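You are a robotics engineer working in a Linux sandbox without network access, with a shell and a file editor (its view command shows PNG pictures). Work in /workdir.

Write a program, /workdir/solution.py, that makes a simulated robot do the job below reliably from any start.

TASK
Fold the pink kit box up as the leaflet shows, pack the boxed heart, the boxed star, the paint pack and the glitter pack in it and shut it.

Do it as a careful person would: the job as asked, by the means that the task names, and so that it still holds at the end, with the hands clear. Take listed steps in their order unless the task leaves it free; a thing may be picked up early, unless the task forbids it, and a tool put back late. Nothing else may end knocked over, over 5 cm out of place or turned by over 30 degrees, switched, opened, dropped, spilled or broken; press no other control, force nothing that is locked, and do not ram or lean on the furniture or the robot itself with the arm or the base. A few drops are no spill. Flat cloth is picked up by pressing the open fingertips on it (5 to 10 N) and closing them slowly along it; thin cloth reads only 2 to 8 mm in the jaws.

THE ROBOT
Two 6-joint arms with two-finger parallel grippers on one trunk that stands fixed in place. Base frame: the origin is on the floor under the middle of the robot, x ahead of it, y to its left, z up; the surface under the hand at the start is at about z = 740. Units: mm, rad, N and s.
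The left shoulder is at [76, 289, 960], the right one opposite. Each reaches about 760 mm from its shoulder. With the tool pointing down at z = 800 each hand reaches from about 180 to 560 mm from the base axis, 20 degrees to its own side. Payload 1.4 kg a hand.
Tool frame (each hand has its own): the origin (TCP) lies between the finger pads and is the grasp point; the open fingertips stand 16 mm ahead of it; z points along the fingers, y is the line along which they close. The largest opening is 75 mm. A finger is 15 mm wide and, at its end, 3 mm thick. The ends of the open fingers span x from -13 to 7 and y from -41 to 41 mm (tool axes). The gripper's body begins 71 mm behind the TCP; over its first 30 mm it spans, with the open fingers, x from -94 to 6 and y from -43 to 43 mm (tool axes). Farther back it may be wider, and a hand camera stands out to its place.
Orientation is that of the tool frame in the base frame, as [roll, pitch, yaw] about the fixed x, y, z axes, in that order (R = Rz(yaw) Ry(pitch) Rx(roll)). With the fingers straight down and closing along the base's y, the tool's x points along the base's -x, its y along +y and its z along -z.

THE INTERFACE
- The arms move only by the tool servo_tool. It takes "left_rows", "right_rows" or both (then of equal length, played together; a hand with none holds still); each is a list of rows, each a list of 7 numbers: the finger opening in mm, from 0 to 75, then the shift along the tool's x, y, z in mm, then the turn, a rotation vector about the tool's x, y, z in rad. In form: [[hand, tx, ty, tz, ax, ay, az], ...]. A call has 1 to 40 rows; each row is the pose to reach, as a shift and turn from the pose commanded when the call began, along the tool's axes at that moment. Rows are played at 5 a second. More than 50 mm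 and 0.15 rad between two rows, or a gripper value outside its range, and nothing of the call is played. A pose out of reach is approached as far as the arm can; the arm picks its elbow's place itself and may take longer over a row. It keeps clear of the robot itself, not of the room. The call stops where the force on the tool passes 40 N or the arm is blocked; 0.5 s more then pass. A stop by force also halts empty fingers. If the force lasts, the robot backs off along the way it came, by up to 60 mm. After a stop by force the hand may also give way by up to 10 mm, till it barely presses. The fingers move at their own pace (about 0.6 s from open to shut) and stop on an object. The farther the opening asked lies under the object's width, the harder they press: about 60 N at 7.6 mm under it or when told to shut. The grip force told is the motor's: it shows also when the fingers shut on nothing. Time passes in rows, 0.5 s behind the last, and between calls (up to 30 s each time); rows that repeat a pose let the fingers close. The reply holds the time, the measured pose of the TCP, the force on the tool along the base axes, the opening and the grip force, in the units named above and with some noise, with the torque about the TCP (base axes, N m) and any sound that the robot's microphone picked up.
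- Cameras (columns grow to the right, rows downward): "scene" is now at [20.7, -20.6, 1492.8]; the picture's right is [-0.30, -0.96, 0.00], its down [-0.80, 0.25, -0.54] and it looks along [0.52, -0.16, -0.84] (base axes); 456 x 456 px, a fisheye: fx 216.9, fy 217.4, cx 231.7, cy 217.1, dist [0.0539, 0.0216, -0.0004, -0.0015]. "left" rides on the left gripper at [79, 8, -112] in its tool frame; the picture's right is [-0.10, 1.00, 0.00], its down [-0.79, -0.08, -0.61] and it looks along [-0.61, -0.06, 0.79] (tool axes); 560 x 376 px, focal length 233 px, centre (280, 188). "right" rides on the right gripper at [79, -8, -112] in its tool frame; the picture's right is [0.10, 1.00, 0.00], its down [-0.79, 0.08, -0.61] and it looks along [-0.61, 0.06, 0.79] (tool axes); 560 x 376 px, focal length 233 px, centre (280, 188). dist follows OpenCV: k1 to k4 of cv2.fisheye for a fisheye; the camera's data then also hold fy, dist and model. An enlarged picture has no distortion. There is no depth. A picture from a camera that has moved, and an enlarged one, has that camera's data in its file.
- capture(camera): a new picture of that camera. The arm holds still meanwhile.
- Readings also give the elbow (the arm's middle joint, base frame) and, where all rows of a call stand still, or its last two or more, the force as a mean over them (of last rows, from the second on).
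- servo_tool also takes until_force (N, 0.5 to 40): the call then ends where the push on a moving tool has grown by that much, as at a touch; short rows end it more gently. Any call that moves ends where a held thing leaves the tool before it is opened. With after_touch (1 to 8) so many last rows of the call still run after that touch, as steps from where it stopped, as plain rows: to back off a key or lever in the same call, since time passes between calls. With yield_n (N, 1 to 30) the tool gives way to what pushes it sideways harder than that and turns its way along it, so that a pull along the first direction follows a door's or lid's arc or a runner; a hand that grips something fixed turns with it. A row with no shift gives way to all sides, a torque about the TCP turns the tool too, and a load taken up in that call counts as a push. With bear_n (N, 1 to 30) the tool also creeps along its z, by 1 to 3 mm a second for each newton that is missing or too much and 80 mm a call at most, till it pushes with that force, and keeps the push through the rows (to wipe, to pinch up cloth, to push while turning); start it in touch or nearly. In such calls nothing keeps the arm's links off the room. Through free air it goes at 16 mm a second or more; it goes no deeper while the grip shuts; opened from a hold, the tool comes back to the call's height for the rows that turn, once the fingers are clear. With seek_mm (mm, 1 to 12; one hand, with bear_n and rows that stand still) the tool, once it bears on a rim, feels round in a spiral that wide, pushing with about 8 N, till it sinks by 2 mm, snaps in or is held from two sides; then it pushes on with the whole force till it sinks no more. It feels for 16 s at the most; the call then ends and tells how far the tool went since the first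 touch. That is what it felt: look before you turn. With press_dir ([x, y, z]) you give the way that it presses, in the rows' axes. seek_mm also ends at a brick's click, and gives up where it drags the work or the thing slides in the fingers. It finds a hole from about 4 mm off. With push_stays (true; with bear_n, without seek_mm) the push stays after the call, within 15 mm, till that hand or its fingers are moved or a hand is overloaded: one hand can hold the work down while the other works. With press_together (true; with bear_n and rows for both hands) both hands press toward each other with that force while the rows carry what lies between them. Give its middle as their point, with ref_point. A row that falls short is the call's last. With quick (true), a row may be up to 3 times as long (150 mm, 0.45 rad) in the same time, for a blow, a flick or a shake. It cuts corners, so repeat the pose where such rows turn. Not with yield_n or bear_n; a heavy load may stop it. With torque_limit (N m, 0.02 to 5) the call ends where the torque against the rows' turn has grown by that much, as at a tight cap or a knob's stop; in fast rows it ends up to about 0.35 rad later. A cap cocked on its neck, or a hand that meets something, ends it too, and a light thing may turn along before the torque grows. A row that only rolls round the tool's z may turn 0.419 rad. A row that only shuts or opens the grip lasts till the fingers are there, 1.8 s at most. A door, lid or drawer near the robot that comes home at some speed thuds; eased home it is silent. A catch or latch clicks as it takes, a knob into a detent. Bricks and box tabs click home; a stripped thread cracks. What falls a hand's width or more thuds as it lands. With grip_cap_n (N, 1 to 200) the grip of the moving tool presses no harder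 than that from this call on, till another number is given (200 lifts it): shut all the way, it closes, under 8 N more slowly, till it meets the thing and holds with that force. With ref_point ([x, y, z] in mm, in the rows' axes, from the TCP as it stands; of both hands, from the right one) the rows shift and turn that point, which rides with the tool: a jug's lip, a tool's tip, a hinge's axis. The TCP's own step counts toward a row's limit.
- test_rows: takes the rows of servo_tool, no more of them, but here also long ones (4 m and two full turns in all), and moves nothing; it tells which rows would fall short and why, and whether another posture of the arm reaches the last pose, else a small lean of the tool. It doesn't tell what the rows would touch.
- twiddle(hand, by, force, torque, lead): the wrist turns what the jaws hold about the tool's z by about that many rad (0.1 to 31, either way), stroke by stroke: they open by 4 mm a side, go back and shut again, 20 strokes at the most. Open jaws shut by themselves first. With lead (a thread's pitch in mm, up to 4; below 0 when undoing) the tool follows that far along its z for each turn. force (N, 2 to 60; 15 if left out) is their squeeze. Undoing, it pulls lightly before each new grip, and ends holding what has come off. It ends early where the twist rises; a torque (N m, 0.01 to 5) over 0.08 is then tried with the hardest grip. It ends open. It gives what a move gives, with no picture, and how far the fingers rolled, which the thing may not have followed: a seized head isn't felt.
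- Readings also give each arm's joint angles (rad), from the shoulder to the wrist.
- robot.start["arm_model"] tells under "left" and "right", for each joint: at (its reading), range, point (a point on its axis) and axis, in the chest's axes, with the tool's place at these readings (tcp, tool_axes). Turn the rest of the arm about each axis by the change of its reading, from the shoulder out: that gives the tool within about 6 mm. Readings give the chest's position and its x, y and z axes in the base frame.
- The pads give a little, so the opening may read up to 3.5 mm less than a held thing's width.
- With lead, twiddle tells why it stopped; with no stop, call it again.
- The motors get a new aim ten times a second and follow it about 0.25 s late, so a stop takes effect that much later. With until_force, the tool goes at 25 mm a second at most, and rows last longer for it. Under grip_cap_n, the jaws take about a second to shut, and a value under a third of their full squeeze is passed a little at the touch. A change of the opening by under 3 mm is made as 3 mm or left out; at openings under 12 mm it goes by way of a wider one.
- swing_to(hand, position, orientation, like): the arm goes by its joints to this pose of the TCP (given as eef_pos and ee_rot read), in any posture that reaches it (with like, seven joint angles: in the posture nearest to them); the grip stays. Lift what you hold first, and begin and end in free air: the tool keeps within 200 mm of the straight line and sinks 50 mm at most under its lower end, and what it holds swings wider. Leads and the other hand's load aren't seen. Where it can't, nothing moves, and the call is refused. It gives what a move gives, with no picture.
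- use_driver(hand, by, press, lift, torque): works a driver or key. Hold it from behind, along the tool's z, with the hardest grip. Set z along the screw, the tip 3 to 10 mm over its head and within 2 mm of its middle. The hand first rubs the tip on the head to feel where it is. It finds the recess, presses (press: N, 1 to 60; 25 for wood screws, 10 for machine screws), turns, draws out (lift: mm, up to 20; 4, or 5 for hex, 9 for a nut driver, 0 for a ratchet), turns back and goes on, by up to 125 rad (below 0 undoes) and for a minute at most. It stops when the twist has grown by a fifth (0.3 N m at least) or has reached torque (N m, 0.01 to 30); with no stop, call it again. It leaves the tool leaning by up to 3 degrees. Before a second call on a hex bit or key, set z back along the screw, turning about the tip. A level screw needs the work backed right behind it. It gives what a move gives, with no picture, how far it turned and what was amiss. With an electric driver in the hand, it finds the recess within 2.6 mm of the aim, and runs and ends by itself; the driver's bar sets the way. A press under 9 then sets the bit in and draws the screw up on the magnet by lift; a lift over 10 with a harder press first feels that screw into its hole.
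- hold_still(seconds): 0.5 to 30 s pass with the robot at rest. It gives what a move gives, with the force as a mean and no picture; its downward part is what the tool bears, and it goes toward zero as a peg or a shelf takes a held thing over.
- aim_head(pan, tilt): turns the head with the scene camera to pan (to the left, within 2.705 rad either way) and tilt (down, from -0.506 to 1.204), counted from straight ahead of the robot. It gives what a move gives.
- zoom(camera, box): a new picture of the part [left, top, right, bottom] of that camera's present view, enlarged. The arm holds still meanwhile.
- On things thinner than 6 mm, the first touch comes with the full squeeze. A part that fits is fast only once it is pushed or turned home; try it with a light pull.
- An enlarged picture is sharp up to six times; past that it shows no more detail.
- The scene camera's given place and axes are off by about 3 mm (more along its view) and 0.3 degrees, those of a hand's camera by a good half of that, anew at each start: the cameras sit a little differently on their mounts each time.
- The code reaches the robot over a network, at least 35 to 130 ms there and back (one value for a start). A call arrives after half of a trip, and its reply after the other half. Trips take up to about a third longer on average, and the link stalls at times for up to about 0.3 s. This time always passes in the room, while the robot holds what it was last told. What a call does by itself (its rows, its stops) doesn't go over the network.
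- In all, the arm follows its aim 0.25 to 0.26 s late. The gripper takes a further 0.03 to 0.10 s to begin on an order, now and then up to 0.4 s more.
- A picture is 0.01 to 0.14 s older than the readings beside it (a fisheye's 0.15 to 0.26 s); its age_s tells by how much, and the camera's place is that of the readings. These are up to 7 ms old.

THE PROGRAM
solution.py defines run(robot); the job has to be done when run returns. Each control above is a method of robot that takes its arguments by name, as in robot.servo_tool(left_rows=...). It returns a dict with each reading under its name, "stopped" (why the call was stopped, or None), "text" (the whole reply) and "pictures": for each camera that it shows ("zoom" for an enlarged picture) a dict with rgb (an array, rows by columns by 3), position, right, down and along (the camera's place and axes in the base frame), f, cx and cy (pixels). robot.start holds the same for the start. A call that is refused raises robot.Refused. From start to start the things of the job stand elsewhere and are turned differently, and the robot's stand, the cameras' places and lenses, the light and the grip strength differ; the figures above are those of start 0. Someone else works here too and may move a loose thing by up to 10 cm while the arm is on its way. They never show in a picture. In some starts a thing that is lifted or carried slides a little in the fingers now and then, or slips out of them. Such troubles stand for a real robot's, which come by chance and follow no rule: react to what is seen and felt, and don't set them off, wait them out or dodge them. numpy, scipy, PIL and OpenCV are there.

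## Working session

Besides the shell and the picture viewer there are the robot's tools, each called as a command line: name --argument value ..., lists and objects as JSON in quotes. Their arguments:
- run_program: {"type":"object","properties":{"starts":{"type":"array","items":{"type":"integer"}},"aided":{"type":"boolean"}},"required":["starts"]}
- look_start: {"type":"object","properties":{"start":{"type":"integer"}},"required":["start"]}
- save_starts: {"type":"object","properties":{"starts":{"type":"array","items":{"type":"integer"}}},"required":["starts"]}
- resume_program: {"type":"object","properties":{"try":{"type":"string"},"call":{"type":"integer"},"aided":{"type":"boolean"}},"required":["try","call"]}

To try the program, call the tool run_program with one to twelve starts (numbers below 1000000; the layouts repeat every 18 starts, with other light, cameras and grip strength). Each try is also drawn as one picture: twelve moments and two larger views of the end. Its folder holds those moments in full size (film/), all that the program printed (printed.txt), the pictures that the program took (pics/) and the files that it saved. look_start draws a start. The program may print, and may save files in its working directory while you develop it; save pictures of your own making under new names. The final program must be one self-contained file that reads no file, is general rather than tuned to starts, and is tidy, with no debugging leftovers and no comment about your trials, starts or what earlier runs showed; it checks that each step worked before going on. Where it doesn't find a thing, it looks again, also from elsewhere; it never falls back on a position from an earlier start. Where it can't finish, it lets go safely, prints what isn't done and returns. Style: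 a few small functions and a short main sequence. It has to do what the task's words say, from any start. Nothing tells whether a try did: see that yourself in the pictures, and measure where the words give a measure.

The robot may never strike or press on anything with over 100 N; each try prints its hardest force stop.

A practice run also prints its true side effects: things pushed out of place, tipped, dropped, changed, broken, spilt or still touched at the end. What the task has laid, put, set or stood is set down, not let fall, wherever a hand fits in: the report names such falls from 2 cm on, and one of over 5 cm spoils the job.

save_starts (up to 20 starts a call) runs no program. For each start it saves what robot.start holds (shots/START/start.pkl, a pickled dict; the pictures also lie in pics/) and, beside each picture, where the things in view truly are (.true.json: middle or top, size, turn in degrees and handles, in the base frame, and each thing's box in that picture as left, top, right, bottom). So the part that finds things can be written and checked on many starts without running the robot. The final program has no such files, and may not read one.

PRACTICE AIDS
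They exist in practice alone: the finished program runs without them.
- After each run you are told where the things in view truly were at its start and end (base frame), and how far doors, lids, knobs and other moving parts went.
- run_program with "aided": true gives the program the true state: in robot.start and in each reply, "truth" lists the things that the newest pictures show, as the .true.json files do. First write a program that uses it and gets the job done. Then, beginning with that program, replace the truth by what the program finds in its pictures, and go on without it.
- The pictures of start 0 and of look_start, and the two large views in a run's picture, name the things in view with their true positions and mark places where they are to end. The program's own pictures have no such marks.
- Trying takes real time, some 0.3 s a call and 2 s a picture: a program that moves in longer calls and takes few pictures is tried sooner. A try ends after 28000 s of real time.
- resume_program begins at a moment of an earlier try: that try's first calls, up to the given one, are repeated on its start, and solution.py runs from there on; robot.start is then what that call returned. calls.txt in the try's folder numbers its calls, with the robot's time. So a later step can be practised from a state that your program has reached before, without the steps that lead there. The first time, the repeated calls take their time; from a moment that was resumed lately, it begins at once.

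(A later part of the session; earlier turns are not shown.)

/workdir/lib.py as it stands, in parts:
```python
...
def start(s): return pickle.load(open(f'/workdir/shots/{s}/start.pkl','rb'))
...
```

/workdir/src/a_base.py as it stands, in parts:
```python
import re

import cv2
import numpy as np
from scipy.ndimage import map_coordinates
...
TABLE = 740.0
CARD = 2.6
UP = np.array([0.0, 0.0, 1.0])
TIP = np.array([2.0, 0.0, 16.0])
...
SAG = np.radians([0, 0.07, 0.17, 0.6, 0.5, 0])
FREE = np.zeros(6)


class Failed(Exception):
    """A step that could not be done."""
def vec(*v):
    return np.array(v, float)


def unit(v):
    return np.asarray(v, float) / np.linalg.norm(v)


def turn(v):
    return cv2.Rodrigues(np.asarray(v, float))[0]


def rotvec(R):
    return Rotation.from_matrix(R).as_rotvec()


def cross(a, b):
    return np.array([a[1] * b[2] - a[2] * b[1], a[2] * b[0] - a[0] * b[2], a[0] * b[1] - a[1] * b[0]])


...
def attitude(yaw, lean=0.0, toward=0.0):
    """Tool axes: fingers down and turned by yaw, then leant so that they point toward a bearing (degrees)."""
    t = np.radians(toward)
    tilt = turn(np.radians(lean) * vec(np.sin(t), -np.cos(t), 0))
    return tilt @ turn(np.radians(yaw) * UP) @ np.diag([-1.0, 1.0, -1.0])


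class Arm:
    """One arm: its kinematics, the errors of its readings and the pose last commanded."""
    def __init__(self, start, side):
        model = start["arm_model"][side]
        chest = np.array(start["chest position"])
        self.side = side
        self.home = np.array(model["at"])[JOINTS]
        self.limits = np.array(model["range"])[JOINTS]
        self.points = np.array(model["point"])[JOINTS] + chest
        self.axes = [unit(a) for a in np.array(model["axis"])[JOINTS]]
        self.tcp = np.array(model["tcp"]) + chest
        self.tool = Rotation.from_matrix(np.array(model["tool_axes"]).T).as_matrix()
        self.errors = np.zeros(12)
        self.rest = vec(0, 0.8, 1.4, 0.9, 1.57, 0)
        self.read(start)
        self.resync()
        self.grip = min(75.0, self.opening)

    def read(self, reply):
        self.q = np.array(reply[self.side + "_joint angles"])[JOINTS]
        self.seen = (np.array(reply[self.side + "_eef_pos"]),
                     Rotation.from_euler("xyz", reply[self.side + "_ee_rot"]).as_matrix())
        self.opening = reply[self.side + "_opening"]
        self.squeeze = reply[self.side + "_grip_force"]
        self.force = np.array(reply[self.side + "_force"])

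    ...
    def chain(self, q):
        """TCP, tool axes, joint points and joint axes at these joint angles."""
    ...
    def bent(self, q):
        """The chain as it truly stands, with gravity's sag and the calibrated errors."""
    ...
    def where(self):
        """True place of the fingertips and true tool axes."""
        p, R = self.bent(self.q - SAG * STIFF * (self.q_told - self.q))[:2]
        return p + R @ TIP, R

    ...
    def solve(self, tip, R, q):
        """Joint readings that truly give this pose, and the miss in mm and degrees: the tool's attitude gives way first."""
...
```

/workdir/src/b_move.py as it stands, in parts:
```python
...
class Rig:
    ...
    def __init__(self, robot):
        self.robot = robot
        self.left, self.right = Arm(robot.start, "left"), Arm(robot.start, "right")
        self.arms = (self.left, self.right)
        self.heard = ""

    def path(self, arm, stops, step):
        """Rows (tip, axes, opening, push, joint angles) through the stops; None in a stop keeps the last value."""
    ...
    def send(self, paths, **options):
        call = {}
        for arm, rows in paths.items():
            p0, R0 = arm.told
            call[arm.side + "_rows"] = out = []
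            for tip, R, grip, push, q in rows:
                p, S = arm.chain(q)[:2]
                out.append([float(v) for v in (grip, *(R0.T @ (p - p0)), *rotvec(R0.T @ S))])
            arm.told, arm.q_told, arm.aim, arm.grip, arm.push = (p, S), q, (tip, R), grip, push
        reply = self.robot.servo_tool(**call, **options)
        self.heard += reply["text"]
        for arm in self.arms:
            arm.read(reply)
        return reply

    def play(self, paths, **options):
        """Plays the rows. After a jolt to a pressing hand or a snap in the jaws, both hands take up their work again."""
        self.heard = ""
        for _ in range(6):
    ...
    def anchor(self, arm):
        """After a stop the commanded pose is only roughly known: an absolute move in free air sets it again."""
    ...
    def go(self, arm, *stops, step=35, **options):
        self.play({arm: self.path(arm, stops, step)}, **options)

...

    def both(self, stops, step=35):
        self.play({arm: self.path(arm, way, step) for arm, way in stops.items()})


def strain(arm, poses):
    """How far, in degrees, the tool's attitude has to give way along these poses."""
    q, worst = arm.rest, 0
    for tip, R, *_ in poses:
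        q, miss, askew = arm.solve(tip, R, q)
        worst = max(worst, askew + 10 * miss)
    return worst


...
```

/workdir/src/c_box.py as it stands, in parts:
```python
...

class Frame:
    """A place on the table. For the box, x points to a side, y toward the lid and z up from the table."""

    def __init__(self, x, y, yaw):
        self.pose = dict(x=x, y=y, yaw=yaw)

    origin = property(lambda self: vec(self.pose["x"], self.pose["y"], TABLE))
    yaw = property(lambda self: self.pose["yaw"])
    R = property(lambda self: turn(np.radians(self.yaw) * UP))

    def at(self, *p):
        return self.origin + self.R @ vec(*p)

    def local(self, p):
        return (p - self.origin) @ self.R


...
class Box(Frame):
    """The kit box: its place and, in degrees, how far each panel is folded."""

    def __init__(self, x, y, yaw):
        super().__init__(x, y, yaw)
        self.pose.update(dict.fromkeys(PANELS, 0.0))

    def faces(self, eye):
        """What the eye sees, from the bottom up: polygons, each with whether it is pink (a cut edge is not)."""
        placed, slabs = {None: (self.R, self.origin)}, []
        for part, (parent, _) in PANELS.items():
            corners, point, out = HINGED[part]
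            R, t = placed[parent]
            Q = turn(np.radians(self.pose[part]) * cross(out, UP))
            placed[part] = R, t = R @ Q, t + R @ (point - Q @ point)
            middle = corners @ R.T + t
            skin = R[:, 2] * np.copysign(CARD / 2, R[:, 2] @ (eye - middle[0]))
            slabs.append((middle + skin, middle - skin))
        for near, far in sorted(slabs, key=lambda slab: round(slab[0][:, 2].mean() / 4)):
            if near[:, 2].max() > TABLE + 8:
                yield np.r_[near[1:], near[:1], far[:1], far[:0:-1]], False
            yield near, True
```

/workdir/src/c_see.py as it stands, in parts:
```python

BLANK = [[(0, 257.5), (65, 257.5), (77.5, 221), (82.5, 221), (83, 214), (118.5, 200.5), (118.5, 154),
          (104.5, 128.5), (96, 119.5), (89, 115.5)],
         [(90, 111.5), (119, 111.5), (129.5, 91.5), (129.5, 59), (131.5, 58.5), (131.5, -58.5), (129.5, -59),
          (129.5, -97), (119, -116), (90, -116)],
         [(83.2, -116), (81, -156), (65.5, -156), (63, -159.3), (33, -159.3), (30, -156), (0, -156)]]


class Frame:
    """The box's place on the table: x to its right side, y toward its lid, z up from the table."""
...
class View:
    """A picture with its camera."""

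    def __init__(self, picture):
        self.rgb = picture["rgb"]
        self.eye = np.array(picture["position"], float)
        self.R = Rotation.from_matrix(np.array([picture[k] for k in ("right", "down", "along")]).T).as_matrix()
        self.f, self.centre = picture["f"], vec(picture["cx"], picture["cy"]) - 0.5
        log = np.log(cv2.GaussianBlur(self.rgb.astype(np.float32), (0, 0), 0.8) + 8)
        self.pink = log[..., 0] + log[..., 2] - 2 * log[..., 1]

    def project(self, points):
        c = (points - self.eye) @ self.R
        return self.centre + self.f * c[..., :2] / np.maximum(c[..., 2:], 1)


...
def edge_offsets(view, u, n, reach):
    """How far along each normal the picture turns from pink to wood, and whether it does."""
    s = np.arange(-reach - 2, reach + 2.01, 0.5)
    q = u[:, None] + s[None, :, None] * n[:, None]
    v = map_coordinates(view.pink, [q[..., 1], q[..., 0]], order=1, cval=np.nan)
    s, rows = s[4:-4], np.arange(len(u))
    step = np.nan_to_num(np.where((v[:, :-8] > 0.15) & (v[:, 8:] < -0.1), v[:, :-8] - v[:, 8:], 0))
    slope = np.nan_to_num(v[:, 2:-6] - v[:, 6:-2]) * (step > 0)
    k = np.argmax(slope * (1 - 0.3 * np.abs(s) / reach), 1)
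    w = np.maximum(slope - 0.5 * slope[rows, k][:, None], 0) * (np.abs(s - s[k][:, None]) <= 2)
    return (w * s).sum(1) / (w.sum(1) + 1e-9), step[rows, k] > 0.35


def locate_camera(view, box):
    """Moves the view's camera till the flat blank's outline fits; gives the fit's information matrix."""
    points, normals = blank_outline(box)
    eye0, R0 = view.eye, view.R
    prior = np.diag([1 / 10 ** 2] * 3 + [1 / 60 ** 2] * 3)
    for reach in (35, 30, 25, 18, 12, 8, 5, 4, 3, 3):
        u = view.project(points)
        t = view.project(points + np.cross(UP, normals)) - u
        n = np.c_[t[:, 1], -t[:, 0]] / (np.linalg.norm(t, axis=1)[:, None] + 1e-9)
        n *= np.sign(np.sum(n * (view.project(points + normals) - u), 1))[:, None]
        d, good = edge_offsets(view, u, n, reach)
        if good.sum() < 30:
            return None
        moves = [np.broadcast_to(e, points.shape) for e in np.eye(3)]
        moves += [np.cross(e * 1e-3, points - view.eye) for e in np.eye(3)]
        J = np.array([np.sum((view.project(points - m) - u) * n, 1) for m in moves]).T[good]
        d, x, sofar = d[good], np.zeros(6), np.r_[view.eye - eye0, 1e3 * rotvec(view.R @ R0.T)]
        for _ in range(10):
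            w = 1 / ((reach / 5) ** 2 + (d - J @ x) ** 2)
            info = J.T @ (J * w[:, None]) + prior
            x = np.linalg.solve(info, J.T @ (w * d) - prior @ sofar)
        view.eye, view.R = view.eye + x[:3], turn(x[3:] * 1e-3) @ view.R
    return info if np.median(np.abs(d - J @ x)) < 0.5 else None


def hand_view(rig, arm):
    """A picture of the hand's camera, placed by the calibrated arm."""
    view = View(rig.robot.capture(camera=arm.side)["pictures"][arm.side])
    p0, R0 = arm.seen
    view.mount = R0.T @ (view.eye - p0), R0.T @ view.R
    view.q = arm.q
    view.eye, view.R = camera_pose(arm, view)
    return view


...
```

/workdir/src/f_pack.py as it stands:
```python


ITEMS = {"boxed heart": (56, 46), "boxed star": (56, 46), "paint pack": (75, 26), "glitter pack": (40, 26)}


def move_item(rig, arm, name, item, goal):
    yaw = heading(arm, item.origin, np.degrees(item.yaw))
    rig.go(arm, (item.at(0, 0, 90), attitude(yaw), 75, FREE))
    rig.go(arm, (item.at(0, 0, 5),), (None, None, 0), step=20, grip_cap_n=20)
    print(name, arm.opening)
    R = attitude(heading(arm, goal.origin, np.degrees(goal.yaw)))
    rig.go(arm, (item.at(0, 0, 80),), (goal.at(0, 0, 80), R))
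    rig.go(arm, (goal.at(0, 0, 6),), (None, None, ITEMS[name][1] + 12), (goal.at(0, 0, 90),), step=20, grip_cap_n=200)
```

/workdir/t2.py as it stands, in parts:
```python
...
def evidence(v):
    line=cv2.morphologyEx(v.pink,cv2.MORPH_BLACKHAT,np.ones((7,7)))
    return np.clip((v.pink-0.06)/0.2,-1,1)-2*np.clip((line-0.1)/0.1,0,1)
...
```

```bash
cd /workdir; cat src/dev.py build.py e1.py e3.py lib.py lg.py sheet.py; cat t_fit.py t2.py ds.py
```

```text
# ---------------------------------------------------------------- dev only
import pickle, base64, traceback, zlib
np.set_printoptions(precision=1, suppress=True, linewidth=170)
class Rec:
    def __init__(s,robot,n0=0):
        s.r=robot; s.start=robot.start; s.Refused=robot.Refused; s.log=[('start',{},robot.start)]; s.n=n0; s.truth={}; s.cps={}; s.fresh=set(); s.note(robot.start)
    def note(s,r):
        if r.get('truth'): s.fresh={t['name'].replace('pink kit box ','') for t in r['truth']}
        for t in r.get('truth') or []: s.truth[t['name'].replace('pink kit box ','')]=t
    def __getattr__(s,n):
        f=getattr(s.r,n)
        def call(**k):
            r=f(**k); s.n+=1; s.log.append((n,k,r)); s.note(r); r['told']={a.side:a.q_told for a in s.rig.arms}; r['n']=s.n
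            if n=='servo_tool':
                x=[l for l in r['text'].split('\n') if not l.startswith(('left_','right_','chest','head','time')) and 'joints allow' not in l and 'stops so far' not in l]
                if x: print('  [%d]'%s.n,' | '.join(x)[:260])
            return r
        return call
    def save(s):
        pickle.dump(s.log,open('log.pkl','wb')); pickle.dump(s.cps,open('cps.pkl','wb'))
SHORT={'left side':'LS','right side':'RS','left front ear':'LF','right front ear':'RF','left back ear':'LB','right back ear':'RB','front wall':'FW','wall top':'WT','inner wall':'IW','back wall':'BW','lid':'LID','left lid wing':'LW','right lid wing':'RW','lid flap':'FL'}
def true_box(rig):
    t=rig.robot.truth['pink kit box']; y=np.radians(t['yaw']); ys=[y]
    for n,v in rig.robot.truth.items():
        if n in('front wall','back wall','left side','right side') and n in rig.robot.fresh:
            a=np.arctan2(v['axis'][1],v['axis'][0]); ys.append(y+(a-y+np.pi/4)%(np.pi/2)-np.pi/4)
    return Frame(t['centre'][0],t['centre'][1],np.mean(ys))
def snap(rig,label='',size=120,cam=None):
    b=true_box(rig); st=rig.scene
    c=(b.at(0,20,20)-st['position']); c=np.array([c@st['right'],c@st['down'],c@st['along']]); th=np.arctan2(np.hypot(*c[:2]),c[2]); u=vec(st['cx'],st['cy'])+st['f']*th*unit(c[:2])
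    r=rig.robot.zoom(camera='scene',box=[float(u[0]-size/2),float(u[1]-size/2),float(u[0]+size/2),float(u[1]+size/2)])
    if cam: rig.robot.capture(camera=cam)
    rig.box=true_box(rig)
    seen={t['name'].replace('pink kit box ','') for t in r.get('truth') or []}
    T=rig.robot.truth; t=T['pink kit box']
    print('%d %s: box %s %.0f t%.0f |'%(rig.robot.n,label,vec(*t['centre']).astype(int),t['yaw'],t['tilt']),' '.join('%s%s%.0f'%(v,'=' if k in seen else '~',T[k]['now']) for k,v in SHORT.items() if k in T and abs(T[k]['now'])>1))
def tell(arm,box,label=''):
    print('  ',label,arm.side[0],'aim',box.local(arm.aim[0]),'is',box.local(arm.where()[0]),'F',arm.force@box.R,'o',arm.opening)
def checkpoint(rig,name):
    d={k:v for k,v in rig.__dict__.items() if k!='robot'}
    rig.robot.cps[name]=(rig.robot.n,rig.robot.truth.copy(),pickle.dumps(plain(d)))
def plain(o,memo=None):
    memo={} if memo is None else memo
    if id(o) in memo: return memo[id(o)]
    if type(o).__name__ in('Arm','Frame','View'):
        memo[id(o)]=r={'__c':type(o).__name__}; r.update({k:plain(v,memo) for k,v in o.__dict__.items()}); return r
    if isinstance(o,dict): return {k:plain(v,memo) for k,v in o.items() if not(isinstance(k,str) and k=='rgb')}
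    if isinstance(o,(list,tuple)): return type(o)(plain(v,memo) for v in o)
    return o
def unplain(o,memo):
    if id(o) in memo: return memo[id(o)]
    if isinstance(o,dict) and '__c' in o:
        memo[id(o)]=r=object.__new__(globals()[o['__c']]); r.__dict__.update({k:unplain(v,memo) for k,v in o.items() if k!='__c'}); return r
    if isinstance(o,dict): return {k:unplain(v,memo) for k,v in o.items()}
    if isinstance(o,(list,tuple)): return type(o)(unplain(v,memo) for v in o)
    return o
def run(robot):
    if RESUME:
        n,truth,d=pickle.loads(base64.b64decode(RESUME)); robot=Rec(robot,n); robot.truth={**truth,**robot.truth}
        rig=object.__new__(Rig); rig.__dict__.update(unplain(pickle.loads(d),{})); rig.robot=robot
    else:
        robot=Rec(robot); rig=Rig(robot)
    robot.rig=rig
    for a in rig.arms: a.rest=vec(0, 0.8, 1.4, 0.9, 1.57, 0)
    for a in rig.arms:
        if len(a.__dict__.get('push',[]))!=6: a.push=FREE
    for a in rig.arms: a.__dict__.setdefault('adrift',True)
    try: experiment(rig)
    except Exception: print('\n'.join(l[:150] for l in traceback.format_exc().split('\n') if l.startswith('  File') or not l.startswith(' '))[-500:]); snap(rig,'error')
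    finally:
        robot.save(); print('cps',{k:v[0] for k,v in robot.cps.items()})
def now(rig,*names):
    rig.robot.capture(camera='scene'); return [rig.robot.truth[n]['now'] for n in names]
def park(rig,label='park'):
    rig.both({a:[(vec(*a.aim[0][:2],max(a.aim[0][2],840)),None,None,FREE),(vec(330,s*330,900),attitude(0))] for a,s in zip(rig.arms,(1,-1))}); [rig.anchor(a) for a in rig.arms]; snap(rig,label)
def true_items(rig):
    rig.robot.capture(camera='scene'); T=rig.robot.truth
    return {n:Frame(*T[n]['centre'][:2],np.radians(T[n]['yaw'])) for n in ITEMS}
"""build.py exp.py [run checkpoint] -> solution.py (dev build)"""
import sys,glob,pickle,base64
s=''.join(open(f).read() for f in sorted(glob.glob('src/?_*.py')))+open('src/dev.py').read()+open(sys.argv[1]).read()
res=None
if len(sys.argv)>2:
    cp=pickle.load(open(glob.glob(f'runs/{sys.argv[2]}*/cps.pkl')[0],'rb'))[sys.argv[3]]; res=base64.b64encode(pickle.dumps(cp)).decode(); print('resume at call',cp[0])
s+=f'\nRESUME={res!r}\n'
compile(s,'solution.py','exec'); open('solution.py','w').write(s)
def prep(rig):
    L,R=rig.arms
    rig.both({L:[(vec(330,330,950),attitude(0),0)],R:[(vec(330,-330,950),attitude(0),0)]})
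    rig.robot.aim_head(pan=0.0,tilt=1.1); rig.scene=rig.robot.capture(camera='scene')['pictures']['scene']
    rig.box=true_box(rig)
    for a,s in((R,-1),(L,1)):
        calibrate(rig,a,rig.box); rig.go(a,(vec(330,s*280,900),attitude(0),0))
    checkpoint(rig,'cal')
def experiment(rig):
    if not RESUME: prep(rig)
    L,R=rig.arms; b=rig.box
    RL=attitude(-45,30,-90); RR=attitude(0,35,90)
    rig.both({L:[(b.at(-30,0,40),RL)],R:[(b.at(145,0,30),RR)]})
    tell(L,b);tell(R,b)
    for z in(10,5,2,0,-2,-4,-6):
        rig.both({L:[(b.at(-30,0,z),)],R:[(b.at(145,0,z),)]},step=10); tell(L,b);tell(R,b)
    checkpoint(rig,'down')
    rig.go(R,(b.at(145,0,-1),))
    for x,z in((135,-1),(131,-1),(128,-1),(126,4),(123,9),(115,9)):
        rig.go(R,(b.at(x,0,z),),step=3); tell(R,b); snap(rig)
    def arc(a,r=30,off=5): 
        a=np.radians(a); return b.at(86.5+r*np.cos(a)+off*np.sin(a),0,1.3+r*np.sin(a)-off*np.cos(a))
    for a in(60,90,120,140):
        rig.go(R,*[(arc(x),) for x in range(40,a+1,10)],step=8); tell(R,b); snap(rig,'to %d'%a)
        rig.go(R,*[(arc(x),) for x in range(a-10,29,-10)],(b.at(120,0,9),),step=8); snap(rig,'rel')
    rig.robot.hold_still(seconds=20); snap(rig,'later')
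def experiment(rig):
    L,R=rig.arms
    tuck_flap(rig,rig.box); park(rig); checkpoint(rig,'shut')
    rig.robot.hold_still(seconds=30); snap(rig,'later')
import glob,pickle
for f in sorted(glob.glob('/workdir/src/?_*.py')): exec(compile(open(f).read(),f,'exec'))
np.set_printoptions(precision=1, suppress=True, linewidth=170)
def start(s): return pickle.load(open(f'/workdir/shots/{s}/start.pkl','rb'))
def log(r): return pickle.load(open(glob.glob(f'/workdir/runs/{r}*/log.pkl')[0],'rb'))
import pickle,numpy as np,sys,glob
L=pickle.load(open(glob.glob(f'runs/{sys.argv[1]}*/log.pkl')[0],'rb'))
a,b=int(sys.argv[2]),int(sys.argv[3])
for n,k,r in L[1:]:
    if n=='servo_tool' and a<=r['n']<=b:
        for s in('left','right'):
            if s+'_rows' in k: print(r['n'],s[0],r['time_s'],len(k[s+'_rows']),round(k[s+'_rows'][-1][0],1),r[s+'_opening'],r[s+'_grip_force'],r[s+'_force'],r[s+'_ft_torque'],np.degrees(r[s+'_ee_rot']).round(1))
"""sheet.py run [first last] [cols] [px] -> v/s.png of the program's pictures"""
import sys,glob,os
from PIL import Image,ImageDraw
d=glob.glob(f'runs/{sys.argv[1]}*')[0]; a=[int(x) for x in sys.argv[2:]]+[None]*4
fs=[f for f in sorted(glob.glob(d+'/pics/*.png')) if (a[0] or 1)<=int(os.path.basename(f).split('_')[0])<=(a[1] or 9999)]
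c=a[2] or 4; px=a[3] or 400
W=Image.new('RGB',(c*px,-(-len(fs)//c)*px))
for i,f in enumerate(fs):
    im=Image.open(f).convert('RGB'); im=im.resize((px,px*im.height//im.width),Image.LANCZOS); ImageDraw.Draw(im).text((3,3),os.path.basename(f)[:-4],fill='yellow'); W.paste(im,(i%c*px,i//c*px))
W.save('v/s.png'); print(len(fs))
exec(open('/workdir/src/a_base.py').read()); exec(open('/workdir/src/c_box.py').read())
import pickle,time
np.set_printoptions(precision=1, suppress=True, linewidth=170)
class View:
    def __init__(self, picture):
        self.rgb = picture["rgb"]
        self.eye = np.array(picture["position"], float)
        self.R = Rotation.from_matrix(np.array([picture[k] for k in ("right", "down", "along")]).T).as_matrix()
        self.f, self.centre = picture["f"], vec(picture["cx"], picture["cy"]) - 0.5
        log = np.log(cv2.GaussianBlur(self.rgb.astype(np.float32), (0, 0), 0.6) + 8)
        self.pink = log[..., 0] + log[..., 2] - 2 * log[..., 1]
    def project(self, points):
        c = (points - self.eye) @ self.R
        return self.centre + self.f * c[..., :2] / np.maximum(c[..., 2:], 1)
    def draw(self,thing,k=2):
        mask=np.zeros(np.array(self.pink.shape)*k,np.uint8)
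        for poly,on in thing.faces(self.eye):
            cv2.fillPoly(mask,[np.rint(((self.project(poly)+0.5)*k-0.5)*16).astype(np.int32)],int(on),shift=4)
        return mask
def scorer(view,ev):
    ev=cv2.resize(ev,None,fx=2,fy=2); ev=np.rint(np.clip(ev,-1,1)*100).astype(np.int8)
    def score(thing):
        m=view.draw(thing); return cv2.mean(ev,m)[0]*cv2.countNonZero(m)/400
    return score
def climb(thing,score,keys,steps):
    best=score(thing)
    for step in steps:
        moved=True
        while moved:
            moved=False
            for k in keys:
                for d in (step,-step):
                    thing.pose[k]+=d*(0.4 if k=='yaw' else 1 if k in ('x','y') else 2)
                    s=score(thing)
                    if s>best: best,moved=s,True; break
                    thing.pose[k]-=d*(0.4 if k=='yaw' else 1 if k in ('x','y') else 2)
    return best
def scan(thing,score,key,values):
    def at(v): thing.pose[key]=v; return score(thing)
    thing.pose[key]=max(values,key=at)
NAMES={'front wall':'front wall','wall top':'wall top','inner wall':'inner wall','back wall':'back wall','lid':'lid','flap':'lid flap'}
for s,n in((1,'right'),(-1,'left')):
    NAMES.update({('side',s):n+' side',('front ear',s):n+' front ear',('back ear',s):n+' back ear',('wing',s):n+' lid wing'})
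if __name__=='__main__':
    D=pickle.load(open('ds.pkl','rb')); known={}; rng=np.random.default_rng(0)
    for run,n,p,T in D[:40]:
        known.update({k:T[v]['now'] for k,v in NAMES.items() if v in T})
        t=T['pink kit box']; b=Box(*t['centre'][:2],t['yaw']); b.pose.update(known); true=dict(b.pose)
        v=View(p); score=scorer(v,(v.pink-0.06)/0.2); t0=time.time()
        b.pose['x']+=rng.normal()*15;b.pose['y']+=rng.normal()*15;b.pose['yaw']+=rng.normal()*6
        free=[('side',1),('side',-1)] if int(run)==21 else [(a,s) for a in('front ear','back ear') for s in(1,-1)] if int(run)==22 else ['front wall'] if int(run)==23 else [('wing',1),('wing',-1),'flap']
        for k in free: b.pose[k]=50
        climb(b,score,['x','y','yaw'],(8,4,2))
        for _ in range(2):
            for k in free: scan(b,score,k,range(0,140,3))
            climb(b,score,['x','y','yaw']+free,(2,1,0.5,0.25))
        print(run,n,vec(*[b.pose[k]-true[k] for k in('x','y','yaw')]),' '.join('%.0f/%.0f'%(b.pose[k],true[k]) for k in free),'%.1fs'%(time.time()-t0), '%.3f'%(score(b)/v.draw(b).sum()*4))
exec(open('t_fit.py').read().split("if __name__")[0])
def evidence(v):
    line=cv2.morphologyEx(v.pink,cv2.MORPH_BLACKHAT,np.ones((7,7)))
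    return np.clip((v.pink-0.06)/0.2,-1,1)-2*np.clip((line-0.1)/0.1,0,1)
D=pickle.load(open('ds.pkl','rb')); ims=[]
for key,ang in ((('021',48),{}),(('022',120),{**{(a,s):85 for a in('front ear','back ear','side') for s in(1,-1)}}),
   (('036',211),{**{(a,s):88 for a in('front ear','back ear','side','wing') for s in(1,-1)},'front wall':90,'wall top':80,'inner wall':99,'flap':50}),
   (('039',220),{**{(a,s):88 for a in('front ear','back ear','side','wing') for s in(1,-1)},'front wall':90,'wall top':80,'inner wall':99,'flap':50,'back wall':14})):
    run,n,p,T=[d for d in D if d[:2]==key][0]; t=T['pink kit box']; b=Box(*t['centre'][:2],t['yaw']); b.pose.update(ang)
    v=View(p); ev=evidence(v); score=scorer(v,ev); free=[k for k in ang if k not in('wall top','inner wall')]
    climb(b,score,['x','y','yaw'],(4,2,1))
    for k in free:
        if 'wing' in k: scan(b,score,k,range(0,130,2))
    climb(b,score,['x','y','yaw']+free,(2,1,0.5,0.25))
    print(vec(b.pose['x']-t['centre'][0],b.pose['y']-t['centre'][1],b.pose['yaw']-t['yaw']),[(round(b.pose[k]),round(T[NAMES[k]]['now']) if NAMES[k] in T else None) for k in free])
    m=v.draw(b); e=cv2.resize(np.clip(ev,-1,1),None,fx=2,fy=2)*127+127
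    im=np.dstack([m*255,e,e]).astype(np.uint8); ys,xs=np.nonzero(m); cy=(ys.min()+ys.max())//2
    ims.append(im[cy-230:cy+230,60:] if key[0]!='021' else np.rot90(im)[230:690,60:])
cv2.imwrite('v/s.png',np.vstack([np.hstack(ims[:2]),np.hstack(ims[2:])])[...,::-1])
exec(open('/workdir/lib.py').read())
import glob,pickle
out=[]
for d in sorted(glob.glob('runs/0[234]*')):
    try: L=pickle.load(open(d+'/log.pkl','rb'))
    except Exception: continue
    q=None
    for n,k,r in L:
        if 'left_eef_pos' in r: q=(r['left_eef_pos'],r['right_eef_pos'])
        if n=='zoom' and q and q[0][1]>270 and q[1][1]<-270 and q[0][2]>860 and q[1][2]>860:
            T={t['name'].replace('pink kit box ',''):t for t in r.get('truth') or []}
            if 'pink kit box' in T: out.append((d[5:8],r['n'],r['pictures']['zoom'],T))
pickle.dump(out,open('ds.pkl','wb')); print(len(out),[(a,b) for a,b,_,_ in out])
```

```bash
cd /workdir; cat > fr.py <<'EOF'
import pickle,glob,numpy as np
np.set_printoptions(precision=2,suppress=True,linewidth=160)
J=[0,1,3,4,5,6]; ST=np.array([72,72,72,10,10,10.])
rows=[]
for d in sorted(glob.glob('runs/0[234]*')):
    if int(d[5:8])<21: continue
    try: L=pickle.load(open(d+'/log.pkl','rb'))
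    except Exception: continue
    last={}
    for e in L:
        if len(e)!=3: continue
        n,k,r=e
        if 'left_joint angles' not in r: continue
        for s in('left','right'):
            q=np.array(r[s+'_joint angles'])[J]
            if n=='servo_tool' and s+'_rows' in k and 'told' in r and s in last and not r['stopped'] and r[s+'_eef_pos'][2]>825:
                rows.append((d[5:8],s,r['told'][s]-q,q-last[s],q,np.array(r[s+'_eef_pos'])))
            last[s]=q
print(len(rows))
for s in('left','right'):
    E=np.array([r[2] for r in rows if r[1]==s]); D=np.array([r[3] for r in rows if r[1]==s])
    for j in range(6):
        p=D[:,j]>0.03; m=D[:,j]<-0.03
        print(s,j,'n',p.sum(),m.sum(),'deg +: %.2f±%.2f  -: %.2f±%.2f'%(np.degrees(np.median(E[p,j])),np.degrees(np.subtract(*np.percentile(E[p,j],[84,16]))/2),np.degrees(np.median(E[m,j])),np.degrees(np.subtract(*np.percentile(E[m,j],[84,16]))/2)))
EOF
python3 fr.py
```

```text
221
left 0 n 30 30 deg +: 0.18±0.27  -: -0.27±0.41
left 1 n 24 47 deg +: 0.48±0.22  -: -0.06±0.56
left 2 n 34 33 deg +: -0.25±0.39  -: -0.77±0.46
left 3 n 38 41 deg +: 0.30±0.50  -: -0.14±2.10
left 4 n 14 29 deg +: 0.06±0.22  -: -0.46±0.84
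left 5 n 32 27 deg +: 0.09±0.29  -: -0.32±0.28
right 0 n 35 48 deg +: 0.24±0.37  -: -0.12±0.44
right 1 n 22 64 deg +: 0.64±0.53  -: -0.17±0.46
right 2 n 34 45 deg +: -0.03±0.73  -: -0.44±0.47
right 3 n 58 33 deg +: 0.15±0.54  -: -0.10±1.00
right 4 n 31 27 deg +: 0.20±1.06  -: -0.36±0.30
right 5 n 43 41 deg +: 0.17±0.32  -: -0.13±0.47
```

View /workdir/start0/pics/000_scene.png

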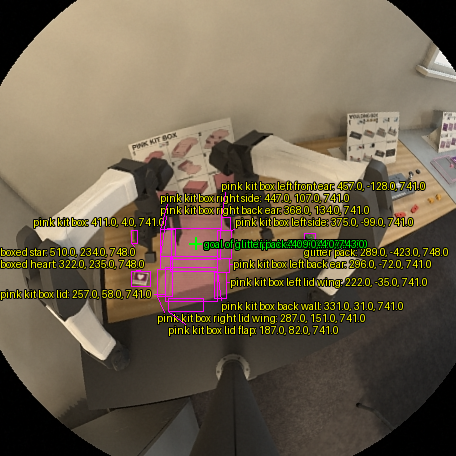

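```bash
cd /workdir
rm src/c_see.py
python3 - <<'EOF'
s=open('src/a_base.py').read()
s=s.replace('''def rotvec(R):''','''def spin(degrees):
    return turn(np.radians(degrees) * UP)


def bearing(v):
    return np.degrees(np.arctan2(v[1], v[0]))


def wrap(angle, period=360):
    return (angle + period / 2) % period - period / 2


def rotvec(R):''')
s=s.replace('''    return tilt @ turn(np.radians(yaw) * UP) @ np.diag([-1.0, 1.0, -1.0])
''','''    return tilt @ spin(yaw) @ np.diag([-1.0, 1.0, -1.0])


def tilted(R, degrees):
    """The tool turned about the line along which its fingers close."""
    return R @ turn(vec(0, -np.radians(degrees), 0))
''')
s=s.replace('''        self.side = side
''','''        self.side, self.sign = side, 1 if side == "left" else -1
''')
s=s.replace('''        self.rest = vec(0, 0.8, 1.4, 0.9, 1.57, 0)
''','')
s=s.replace('''import re

import cv2''','''import re
from itertools import product

import cv2''')
s=s.replace('''FREE = np.zeros(6)
''','''FREE = np.zeros(6)
BULGES = np.array([[95, 0, -128], [-94, 0, -100], [-44, 0, -220], [0, 43, -60], [0, -43, -60]])
''')
s+='''
    def strain(self, poses):
        """How badly these poses suit the arm: degrees that the tool gives way, plus any lack of room at the trunk."""
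        q, worst = vec(0, 0.8, 1.4, 0.9, 1.57, 0), 0
        for tip, R, *_ in poses:
            q, miss, askew = self.solve(tip, R, q)
            hand = tip + BULGES @ R.T
            crowded = np.minimum(190 - hand[:, 0], 920 - hand[:, 2]).max()
            worst = max(worst, askew + 10 * miss + max(0, crowded))
        return worst

    def heading(self, point, yaw):
        """Of the two yaws that close the fingers along the same line, the one that suits the wrist."""
        ahead = bearing(point - self.points[0])
        return ahead + wrap(yaw - ahead, 180)
'''
open('src/a_base.py','w').write(s)

s=open('src/b_move.py').read()
s=s[:s.index('def strain(arm, poses):')].rstrip()+'\n'
s=s.replace('''        self.heard = ""

    def path''','''        self.heard, self.head = "", None

    def path''')
s=s.replace('''            arm.told, arm.q_told, arm.aim, arm.grip, arm.push = (p, S), q, (tip, R), grip, push
        reply = self.robot.servo_tool(**call, **options)
        self.heard += reply["text"]
''','''        try:
            reply = self.robot.servo_tool(**call, **options)
        except self.robot.Refused as refusal:
            raise Failed(f"a move was refused: {refusal}")
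        for arm, rows in paths.items():
            tip, R, arm.grip, arm.push, arm.q_told = rows[-1]
            arm.told, arm.aim = arm.chain(arm.q_told)[:2], (tip, R)
        self.heard += reply["text"]
''')
s=s.replace('''    def both(self, stops, step=35):
        self.play({arm: self.path(arm, way, step) for arm, way in stops.items()})
''','''    def lift_off(self, arm, height=70):
        """Lifts a pressing hand without dragging the card."""
        tip = vec(*arm.where()[0][:2], arm.aim[0][2])
        self.go(arm, (tip,), (None, None, None, FREE), (tip + height * UP,))

    def park(self):
        """Takes both hands up and out of the head's view."""
        paths = {}
        for arm in self.arms:
            tip, spot = arm.aim[0], vec(280, 350 * arm.sign, TABLE + 240)
            if np.linalg.norm(tip - spot) > 1:
                above = vec(*tip[:2], max(tip[2], TABLE + 100))
                paths[arm] = self.path(arm, [(above, None, None, FREE), (spot, attitude(0))], 40)
        if paths:
            self.play(paths)
        for arm in self.arms:
            self.anchor(arm)
''')
open('src/b_move.py','w').write(s)

s=open('src/c_box.py').read()
s=s.replace('''    R = property(lambda self: turn(np.radians(self.yaw) * UP))''','''    R = property(lambda self: spin(self.yaw))''')
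open('src/c_box.py','w').write(s)
EOF
cat > src/d_see.py <<'EOF'


PLACE = ["x", "y", "yaw"]


class View:
    """A picture with its camera."""

    def __init__(self, picture):
        self.rgb = picture["rgb"]  #dev
        self.eye = np.array(picture["position"], float)
        self.R = Rotation.from_matrix(np.array([picture[k] for k in ("right", "down", "along")]).T).as_matrix()
        self.f, self.centre = picture["f"], vec(picture["cx"], picture["cy"]) - 0.5
        log = np.log(cv2.GaussianBlur(picture["rgb"].astype(np.float32), (0, 0), 0.6) + 8)
        self.light, self.tint = log[..., 1], log[..., ::2] - log[..., 1:2]
        self.pink = self.tint.sum(2)

    def project(self, points):
        c = (points - self.eye) @ self.R
        return self.centre + self.f * c[..., :2] / np.maximum(c[..., 2:], 1)

    def point(self, pixel, height=0):
        """The point at this height over the table that a pixel shows."""
        ray = self.R @ vec(*(pixel - self.centre), self.f)
        return self.eye + ray * (TABLE + height - self.eye[2]) / ray[2]

    def card(self):
        """For each pixel, from -1 to 1, how much it looks like a face of the card and not like table or cut edge."""
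        line = cv2.morphologyEx(self.pink, cv2.MORPH_BLACKHAT, np.ones((7, 7)))
        return np.clip(np.clip((self.pink - 0.06) / 0.2, -1, 1) - 2 * np.clip((line - 0.1) / 0.1, 0, 1), -1, 1)


class Fit:
    """Moves a thing till its drawing covers as much of the evidence in a view as it can."""

    def __init__(self, thing, view, evidence):
        self.thing, self.view, self.evidence = thing, view, cv2.resize(evidence, None, fx=2, fy=2)

    def covered(self):
        """Sum and mean of the evidence under the drawing."""
        mask = np.zeros(self.evidence.shape, np.uint8)
        for polygon, shown in self.thing.faces(self.view.eye):
            corners = np.rint((2 * self.view.project(polygon) + 0.5) * 16).astype(np.int32)
            cv2.fillPoly(mask, [corners], int(shown), shift=4)
        mean = cv2.mean(self.evidence, mask)[0]
        return mean * cv2.countNonZero(mask), mean

    def score(self, change):
        self.thing.pose.update(change)
        return self.covered()[0]

    def choose(self, changes):
        self.thing.pose.update(max(changes, key=self.score))

    def climb(self, keys, steps):
        pose, best = self.thing.pose, self.score({})
        for step in steps:
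            before = None
            while best != before:
                before = best
                for key, sign in product(keys, (1, -1)):
                    old = pose[key]
                    score = self.score({key: old + sign * step * {"x": 1, "y": 1, "yaw": self.thing.swing}.get(key, 2)})
                    if score <= best:
                        pose[key] = old
                    best = max(best, score)
        return dict(pose)


def overhead(rig, point, span):
    """An enlarged picture from the head, about span wide at this point."""
    c = (point - rig.head.eye) @ rig.head.R
    middle = rig.head.centre + rig.head.f * np.arctan2(np.hypot(*c[:2]), c[2]) * unit(c[:2])
    half = rig.head.f * np.arctan(span / 2 / np.linalg.norm(c))
    corners = np.clip([*(middle - half), *(middle + half)], 0, len(rig.head.pink))
    return View(rig.robot.zoom(camera="scene", box=corners.tolist())["pictures"]["zoom"])


def survey(rig):
    """The whole of the table that the hands can reach."""
    return overhead(rig, vec(400, 0, TABLE), 1150)


def blobs(mask):
    """The middles of a mask's patches, the largest first."""
    _, _, stats, middles = cv2.connectedComponentsWithStats(mask.astype(np.uint8))
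    return middles[1 + np.argsort(-stats[1:, cv2.CC_STAT_AREA])]


def search_box(view, box):
    """Finds the box anywhere in the view, however it is turned."""
    fit, found = Fit(box, view, view.card()), []
    for pixel, yaw in product(blobs(view.pink > 0.12)[:1], range(0, 360, 24)):
        x, y, _ = view.point(pixel) - spin(yaw) @ vec(0, 45, 0)
        box.pose.update(x=x, y=y, yaw=yaw)
        found.append(fit.climb(PLACE, (16, 8, 4)))
    fit.choose(found or [{}])


def look(rig, box, *parts):
    """Parks the hands and measures where the box is and how far these panels are folded."""
    rig.park()
    for _ in range(4):
        before = box.origin
        view = overhead(rig, box.at(0, 45, 15), 500)
        fit = Fit(box, view, view.card())
        fit.climb(PLACE, (8, 4, 2))
        for _ in range(2):
            for part in parts:
                fit.choose([{part: angle} for angle in range(0, 130, 3)])
            fit.climb(PLACE + list(parts), (2, 1, 0.5, 0.25))
        report(rig, box, parts, fit)  #dev
        if fit.covered()[1] < 0.4:
            search_box(survey(rig), box)
        elif np.linalg.norm(box.origin - before) < 30:
            return
    raise Failed("the box is not to be seen")
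EOF
cat > src/d_true.py <<'EOF'


def blank_outline(box):
    """Points along the flat blank's free edges, and their outward normals."""
    points, normals = [], []
    for line in BLANK:
        for a, b in zip(np.array(line), np.array(line[1:])):
            n, d = int(np.linalg.norm(b - a) // 6), unit(b - a)
            for k, s in product(range(n), (1, -1)):
                x, y = a + (b - a) * (k + 0.5) / n
                points.append(box.at(s * x, y, CARD))
                normals.append(box.R @ vec(-s * d[1], d[0], 0))
    return np.array(points), np.array(normals)


def edge_offsets(view, u, n, reach):
    """How far along each normal the picture turns from pink to wood, and whether it does."""
    s = np.arange(-reach - 2, reach + 2.01, 0.5)
    q = u[:, None] + s[None, :, None] * n[:, None]
    v = map_coordinates(cv2.GaussianBlur(view.pink, (0, 0), 0.55), [q[..., 1], q[..., 0]], order=1, cval=np.nan)
    s, rows = s[4:-4], np.arange(len(u))
    step = np.nan_to_num(np.where((v[:, :-8] > 0.15) & (v[:, 8:] < -0.1), v[:, :-8] - v[:, 8:], 0))
    slope = np.nan_to_num(v[:, 2:-6] - v[:, 6:-2]) * (step > 0)
    k = np.argmax(slope * (1 - 0.3 * np.abs(s) / reach), 1)
    w = np.maximum(slope - 0.5 * slope[rows, k][:, None], 0) * (np.abs(s - s[k][:, None]) <= 2)
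    return (w * s).sum(1) / (w.sum(1) + 1e-9), step[rows, k] > 0.35


def locate_camera(view, box):
    """Moves the view's camera till the flat blank's outline fits; gives the fit's information matrix."""
    points, normals = blank_outline(box)
    eye0, R0 = view.eye, view.R
    prior = np.diag([1 / 10 ** 2] * 3 + [1 / 60 ** 2] * 3)
    for reach in (35, 30, 25, 18, 12, 8, 5, 4, 3, 3):
        u = view.project(points)
        t = view.project(points + np.cross(UP, normals)) - u
        n = np.c_[t[:, 1], -t[:, 0]] / (np.linalg.norm(t, axis=1)[:, None] + 1e-9)
        n *= np.sign(np.sum(n * (view.project(points + normals) - u), 1))[:, None]
        d, good = edge_offsets(view, u, n, reach)
        if good.sum() < 30:
            return None
        moves = [np.broadcast_to(e, points.shape) for e in np.eye(3)]
        moves += [np.cross(e * 1e-3, points - view.eye) for e in np.eye(3)]
        J = np.array([np.sum((view.project(points - m) - u) * n, 1) for m in moves]).T[good]
        d, x, sofar = d[good], np.zeros(6), np.r_[view.eye - eye0, 1e3 * rotvec(view.R @ R0.T)]
        for _ in range(10):
            w = 1 / ((reach / 5) ** 2 + (d - J @ x) ** 2)
            info = J.T @ (J * w[:, None]) + prior
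            x = np.linalg.solve(info, J.T @ (w * d) - prior @ sofar)
        view.eye, view.R = view.eye + x[:3], turn(x[3:] * 1e-3) @ view.R
    return info if np.median(np.abs(d - J @ x)) < 0.5 else None


def hand_view(rig, arm):
    """A picture of the hand's camera, placed by the calibrated arm."""
    view = View(rig.robot.capture(camera=arm.side)["pictures"][arm.side])
    p0, R0 = arm.seen
    view.mount, view.q = (R0.T @ (view.eye - p0), R0.T @ view.R), arm.q
    view.eye, view.R = camera_pose(arm, view)
    return view


def camera_pose(arm, view):
    p, R = arm.bent(view.q)[:2]
    return p + R @ (view.mount[0] + arm.errors[9:]), R @ view.mount[1]


def fit_errors(arm, fits):
    """Joint offsets, base shift and camera shift that explain where the hand's camera was; gives each view's misfit."""
    spread = np.r_[np.radians([0.5, 1, 1, 2, 2, 4]), 8, 8, 8, 1.7, 1.7, 1.7]

    def misses():
        out = []
        for view, info in fits:
            eye, R = camera_pose(arm, view)
            noise = np.linalg.inv(info) + np.diag([0.7 ** 2] * 3 + [3.0 ** 2] * 3)
            out.append(np.linalg.solve(np.linalg.cholesky(noise), np.r_[view.eye - eye, 1e3 * rotvec(view.R @ R.T)]))
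        return np.concatenate(out + [arm.errors / spread])

    for _ in range(3):
        r, base, J = misses(), arm.errors, []
        for e in np.diag(spread * 0.01):
            arm.errors = base + e
            J.append((misses() - r) / 0.01)
        arm.errors = base - spread * np.linalg.lstsq(np.array(J).T, r, rcond=None)[0]
    p, R = arm.bent(arm.q_told)[:2]
    arm.aim = p + R @ TIP, R
    return np.sqrt(np.mean(misses()[:-12].reshape(-1, 6) ** 2, 1))


def viewpoints(arm, box):
    """Varied poses from which the hand's camera sees the flat blank."""
    x, y, _ = box.local(vec(390, 50 * arm.sign, TABLE))
    target = box.at(np.clip(x, -70, 70), np.clip(y, -60, 160), 0)
    for yaw, lean, toward, height in ((20, 10, 180, 150), (-20, 25, 90, 110), (45, 35, 45, 100), (90, 20, 130, 110),
                                      (130, 30, 90, 90), (60, 0, 0, 80), (0, 25, -20, 110)):
        R = attitude(-arm.sign * yaw, lean, -arm.sign * toward)
        sight, eye = R @ unit([-0.3, 0, 0.95]), R @ vec(77, 0, -128)
        yield target - sight * (height + eye[2]) / -sight[2] - eye, R, 0


def calibrate(rig, arm, box):
    """Learns the arm's errors from pictures of the flat blank; tells whether they agree."""
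    arm.errors, fits, misfit = np.zeros(12), [], []
    for pose in viewpoints(arm, box):
        if arm.strain([pose]) < 30:
            rig.go(arm, pose)
            view = hand_view(rig, arm)
            info = locate_camera(view, box)
            if info is not None:
                fits.append((view, info))
                misfit = fit_errors(arm, fits)
    while len(fits) > 4 and max(misfit) > 2.5:
        del fits[np.argmax(misfit)]
        misfit = fit_errors(arm, fits)
    print(arm.side, np.round(misfit, 1), np.degrees(arm.errors[:6]).round(1), arm.errors[6:].round(1))  #dev
    return len(fits) >= 4 and max(misfit) <= 2.5
EOF
python3 - <<'EOF'
s=open('/workdir/src/c_box.py').read()
s=s.replace('''    """The kit box: its place and, in degrees, how far each panel is folded."""

''','''    """The kit box: its place and, in degrees, how far each panel is folded."""
    swing = 0.4

''')
s=s.replace('''

class Frame:''','''BLANK = [[(0, 257.5), (65, 257.5), (77.5, 221), (82.5, 221), (83, 214), (118.5, 200.5), (118.5, 154),
          (104.5, 128.5), (96, 119.5), (89, 115.5)],
         [(90, 111.5), (119, 111.5), (129.5, 91.5), (129.5, 59), (131.5, 58.5), (131.5, -58.5), (129.5, -59),
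          (129.5, -97), (119, -116), (90, -116)],
         [(83.2, -116), (81, -156), (65.5, -156), (63, -159.3), (33, -159.3), (30, -156), (0, -156)]]


class Frame:''',1)
open('/workdir/src/c_box.py','w').write(s)
EOF
mkdir -p todo; mv src/e_fold.py src/f_pack.py src/g_shut.py todo/
python3 - <<'EOF'
exec(open('/workdir/lib.py').read())
import json
for s in range(18):
    st=start(s); T={t['name']:t for t in json.load(open(glob.glob(f'/workdir/shots/{s}/pics/*scene.true.json')[0]))} if s>=0 else 0
    t=T['pink kit box']; b=Box(*t['centre'][:2],t['yaw'])
    print(s,vec(*t['centre'][:2],t['yaw']),[[round(a.strain([p])) for p in viewpoints(a,b)] for a in (Arm(st,'left'),Arm(st,'right'))])
EOF
```

```text
Traceback (most recent call last):
  File "<stdin>", line 4, in <module>
TypeError: string indices must be integers, not 'str'
```

```bash
cd /workdir; f=$(ls shots/0/pics/*scene.true.json); head -c 500 $f; echo; python3 - <<'EOF'
import json,glob
d=json.load(open(glob.glob('/workdir/shots/0/pics/*scene.true.json')[0])); print(type(d), list(d)[:5])
EOF
```

```text
{"time_s": 0.0, "things": [{"name": "pink kit box", "centre": [411.0, 4.0, 741.0], "size": [173.0, 123.0, 3.0], "yaw": 71.0, "tilt": 0, "foot_top_z": [740.0, 743.0], "box": [171, 228, 220, 259]}, {"name": "boxed heart", "centre": [322.0, 235.0, 748.0], "size": [56.0, 46.0, 17.0], "yaw": -110.0, "tilt": 0, "foot_top_z": [740.0, 757.0], "box": [131, 271, 150, 286]}, {"name": "pink kit box inside", "top": [409.0, 4.0, 743.0], "size": [146.0, 86.0], "yaw": 71.0}, {"name": "boxed star", "centre": [51
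<class 'dict'> ['time_s', 'things']
```

```bash
cd /workdir; cat >> lib.py <<'EOF'
import json
def truth0(s):
    T={}
    for f in glob.glob(f'/workdir/shots/{s}/pics/*.true.json'): T.update({t['name']:t for t in json.load(open(f))['things']})
    return T
EOF
python3 - <<'EOF'
exec(open('/workdir/lib.py').read())
for s in range(18):
    st=start(s); T=truth0(s)
    t=T['pink kit box']; b=Box(*t['centre'][:2],t['yaw'])
    print(s,vec(*t['centre'][:2],t['yaw']).astype(int),*[[round(a.strain([p])) for p in viewpoints(a,b)] for a in (Arm(st,'left'),Arm(st,'right'))],*[(tuple(int(v) for v in T[n]['centre'][:2]) if n in T else None) for n in('boxed heart','boxed star','paint pack','glitter pack')])
EOF
```

```text
0 [411   4  71] [6, 0, 0, 0, 0, 0, 0] [6, 0, 0, 0, 0, 0, 0] (322, 235) (510, 234) (509, -190) (289, -423)
1 [414 -51  54] [6, 0, 0, 0, 0, 0, 0] [6, 0, 0, 0, 0, 0, 0] (556, 202) (399, 227) (433, -296) (567, -229)
2 [438 -60 -93] [9, 0, 0, 0, 0, 0, 0] [6, 0, 0, 0, 0, 0, 0] (400, 140) (581, 243) (323, -294) (513, -271)
3 [ 470   31 -100] [9, 0, 0, 0, 0, 0, 0] [9, 0, 1, 0, 0, 0, 0] (357, 209) (522, 324) (374, -143) (480, -254)
4 [ 358   -7 -111] [6, 0, 0, 0, 0, 0, 0] [6, 0, 0, 0, 0, 0, 0] (407, 271) (493, 189) (323, -271) (476, -257)
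5 [ 397    1 -113] [6, 0, 0, 0, 0, 0, 0] [6, 0, 0, 0, 0, 0, 0] (320, 213) (518, 233) (404, -342) (447, -269)
6 [460 -73 -88] [12, 0, 0, 0, 0, 0, 0] [7, 0, 1, 0, 0, 0, 0] (310, 177) (546, 181) (542, -310) (516, -237)
7 [349   5 -72] [6, 0, 0, 0, 0, 0, 0] [6, 0, 0, 0, 0, 0, 0] (342, 224) (548, 237) (495, -176) (409, -179)
8 [373   9 -87] [6, 0, 0, 0, 0, 0, 0] [6, 0, 0, 0, 0, 0, 0] (361, 209) (572, 210) (297, -260) (399, -236)
9 [346 -91 -84] [13, 0, 0, 0, 0, 0, 0] [6, 0, 0, 0, 0, 0, 0] (474, 109) (569, 128) (273, -337) (379, -300)
10 [293  33 -98] [6, 0, 0, 0, 0, 0, 0] [6, 0, 0, 0, 0, 0, 0] (428, 360) (472, 227) (313, -188) (545, -152)
11 [ 408   -2 -127] [6, 0, 0, 0, 0, 0, 0] [6, 0, 0, 0, 0, 0, 0] (246, 257) (471, 282) (491, -351) (348, -369)
12 [466  39 -89] [8, 0, 0, 0, 0, 0, 0] [10, 0, 0, 0, 0, 0, 0] (454, 389) (502, 263) (328, -167) (511, -140)
13 [391 108 120] [6, 0, 0, 0, 0, 0, 0] [6, 0, 0, 0, 0, 0, 0] (399, 367) (584, 267) (283, -165) (544, -48)
14 [401  88  73] [6, 0, 0, 0, 0, 0, 0] [15, 0, 0, 0, 0, 0, 0] (306, 333) (457, 259) (361, -163) (506, -153)
15 [451 178 -69] [7, 0, 0, 0, 0, 0, 0] [198, 0, 0, 73, 0, 162, 0] (317, 328) (529, 428) (322, -116) (491, -28)
16 [ 409   42 -105] [6, 0, 0, 0, 0, 0, 0] [9, 0, 1, 0, 0, 0, 0] (553, 238) (434, 252) (598, -223) (496, -169)
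17 [426  76 -97] [6, 0, 0, 0, 0, 0, 0] [13, 0, 0, 0, 0, 0, 0] (515, 393) (603, 285) (332, -235) (459, -212)
```

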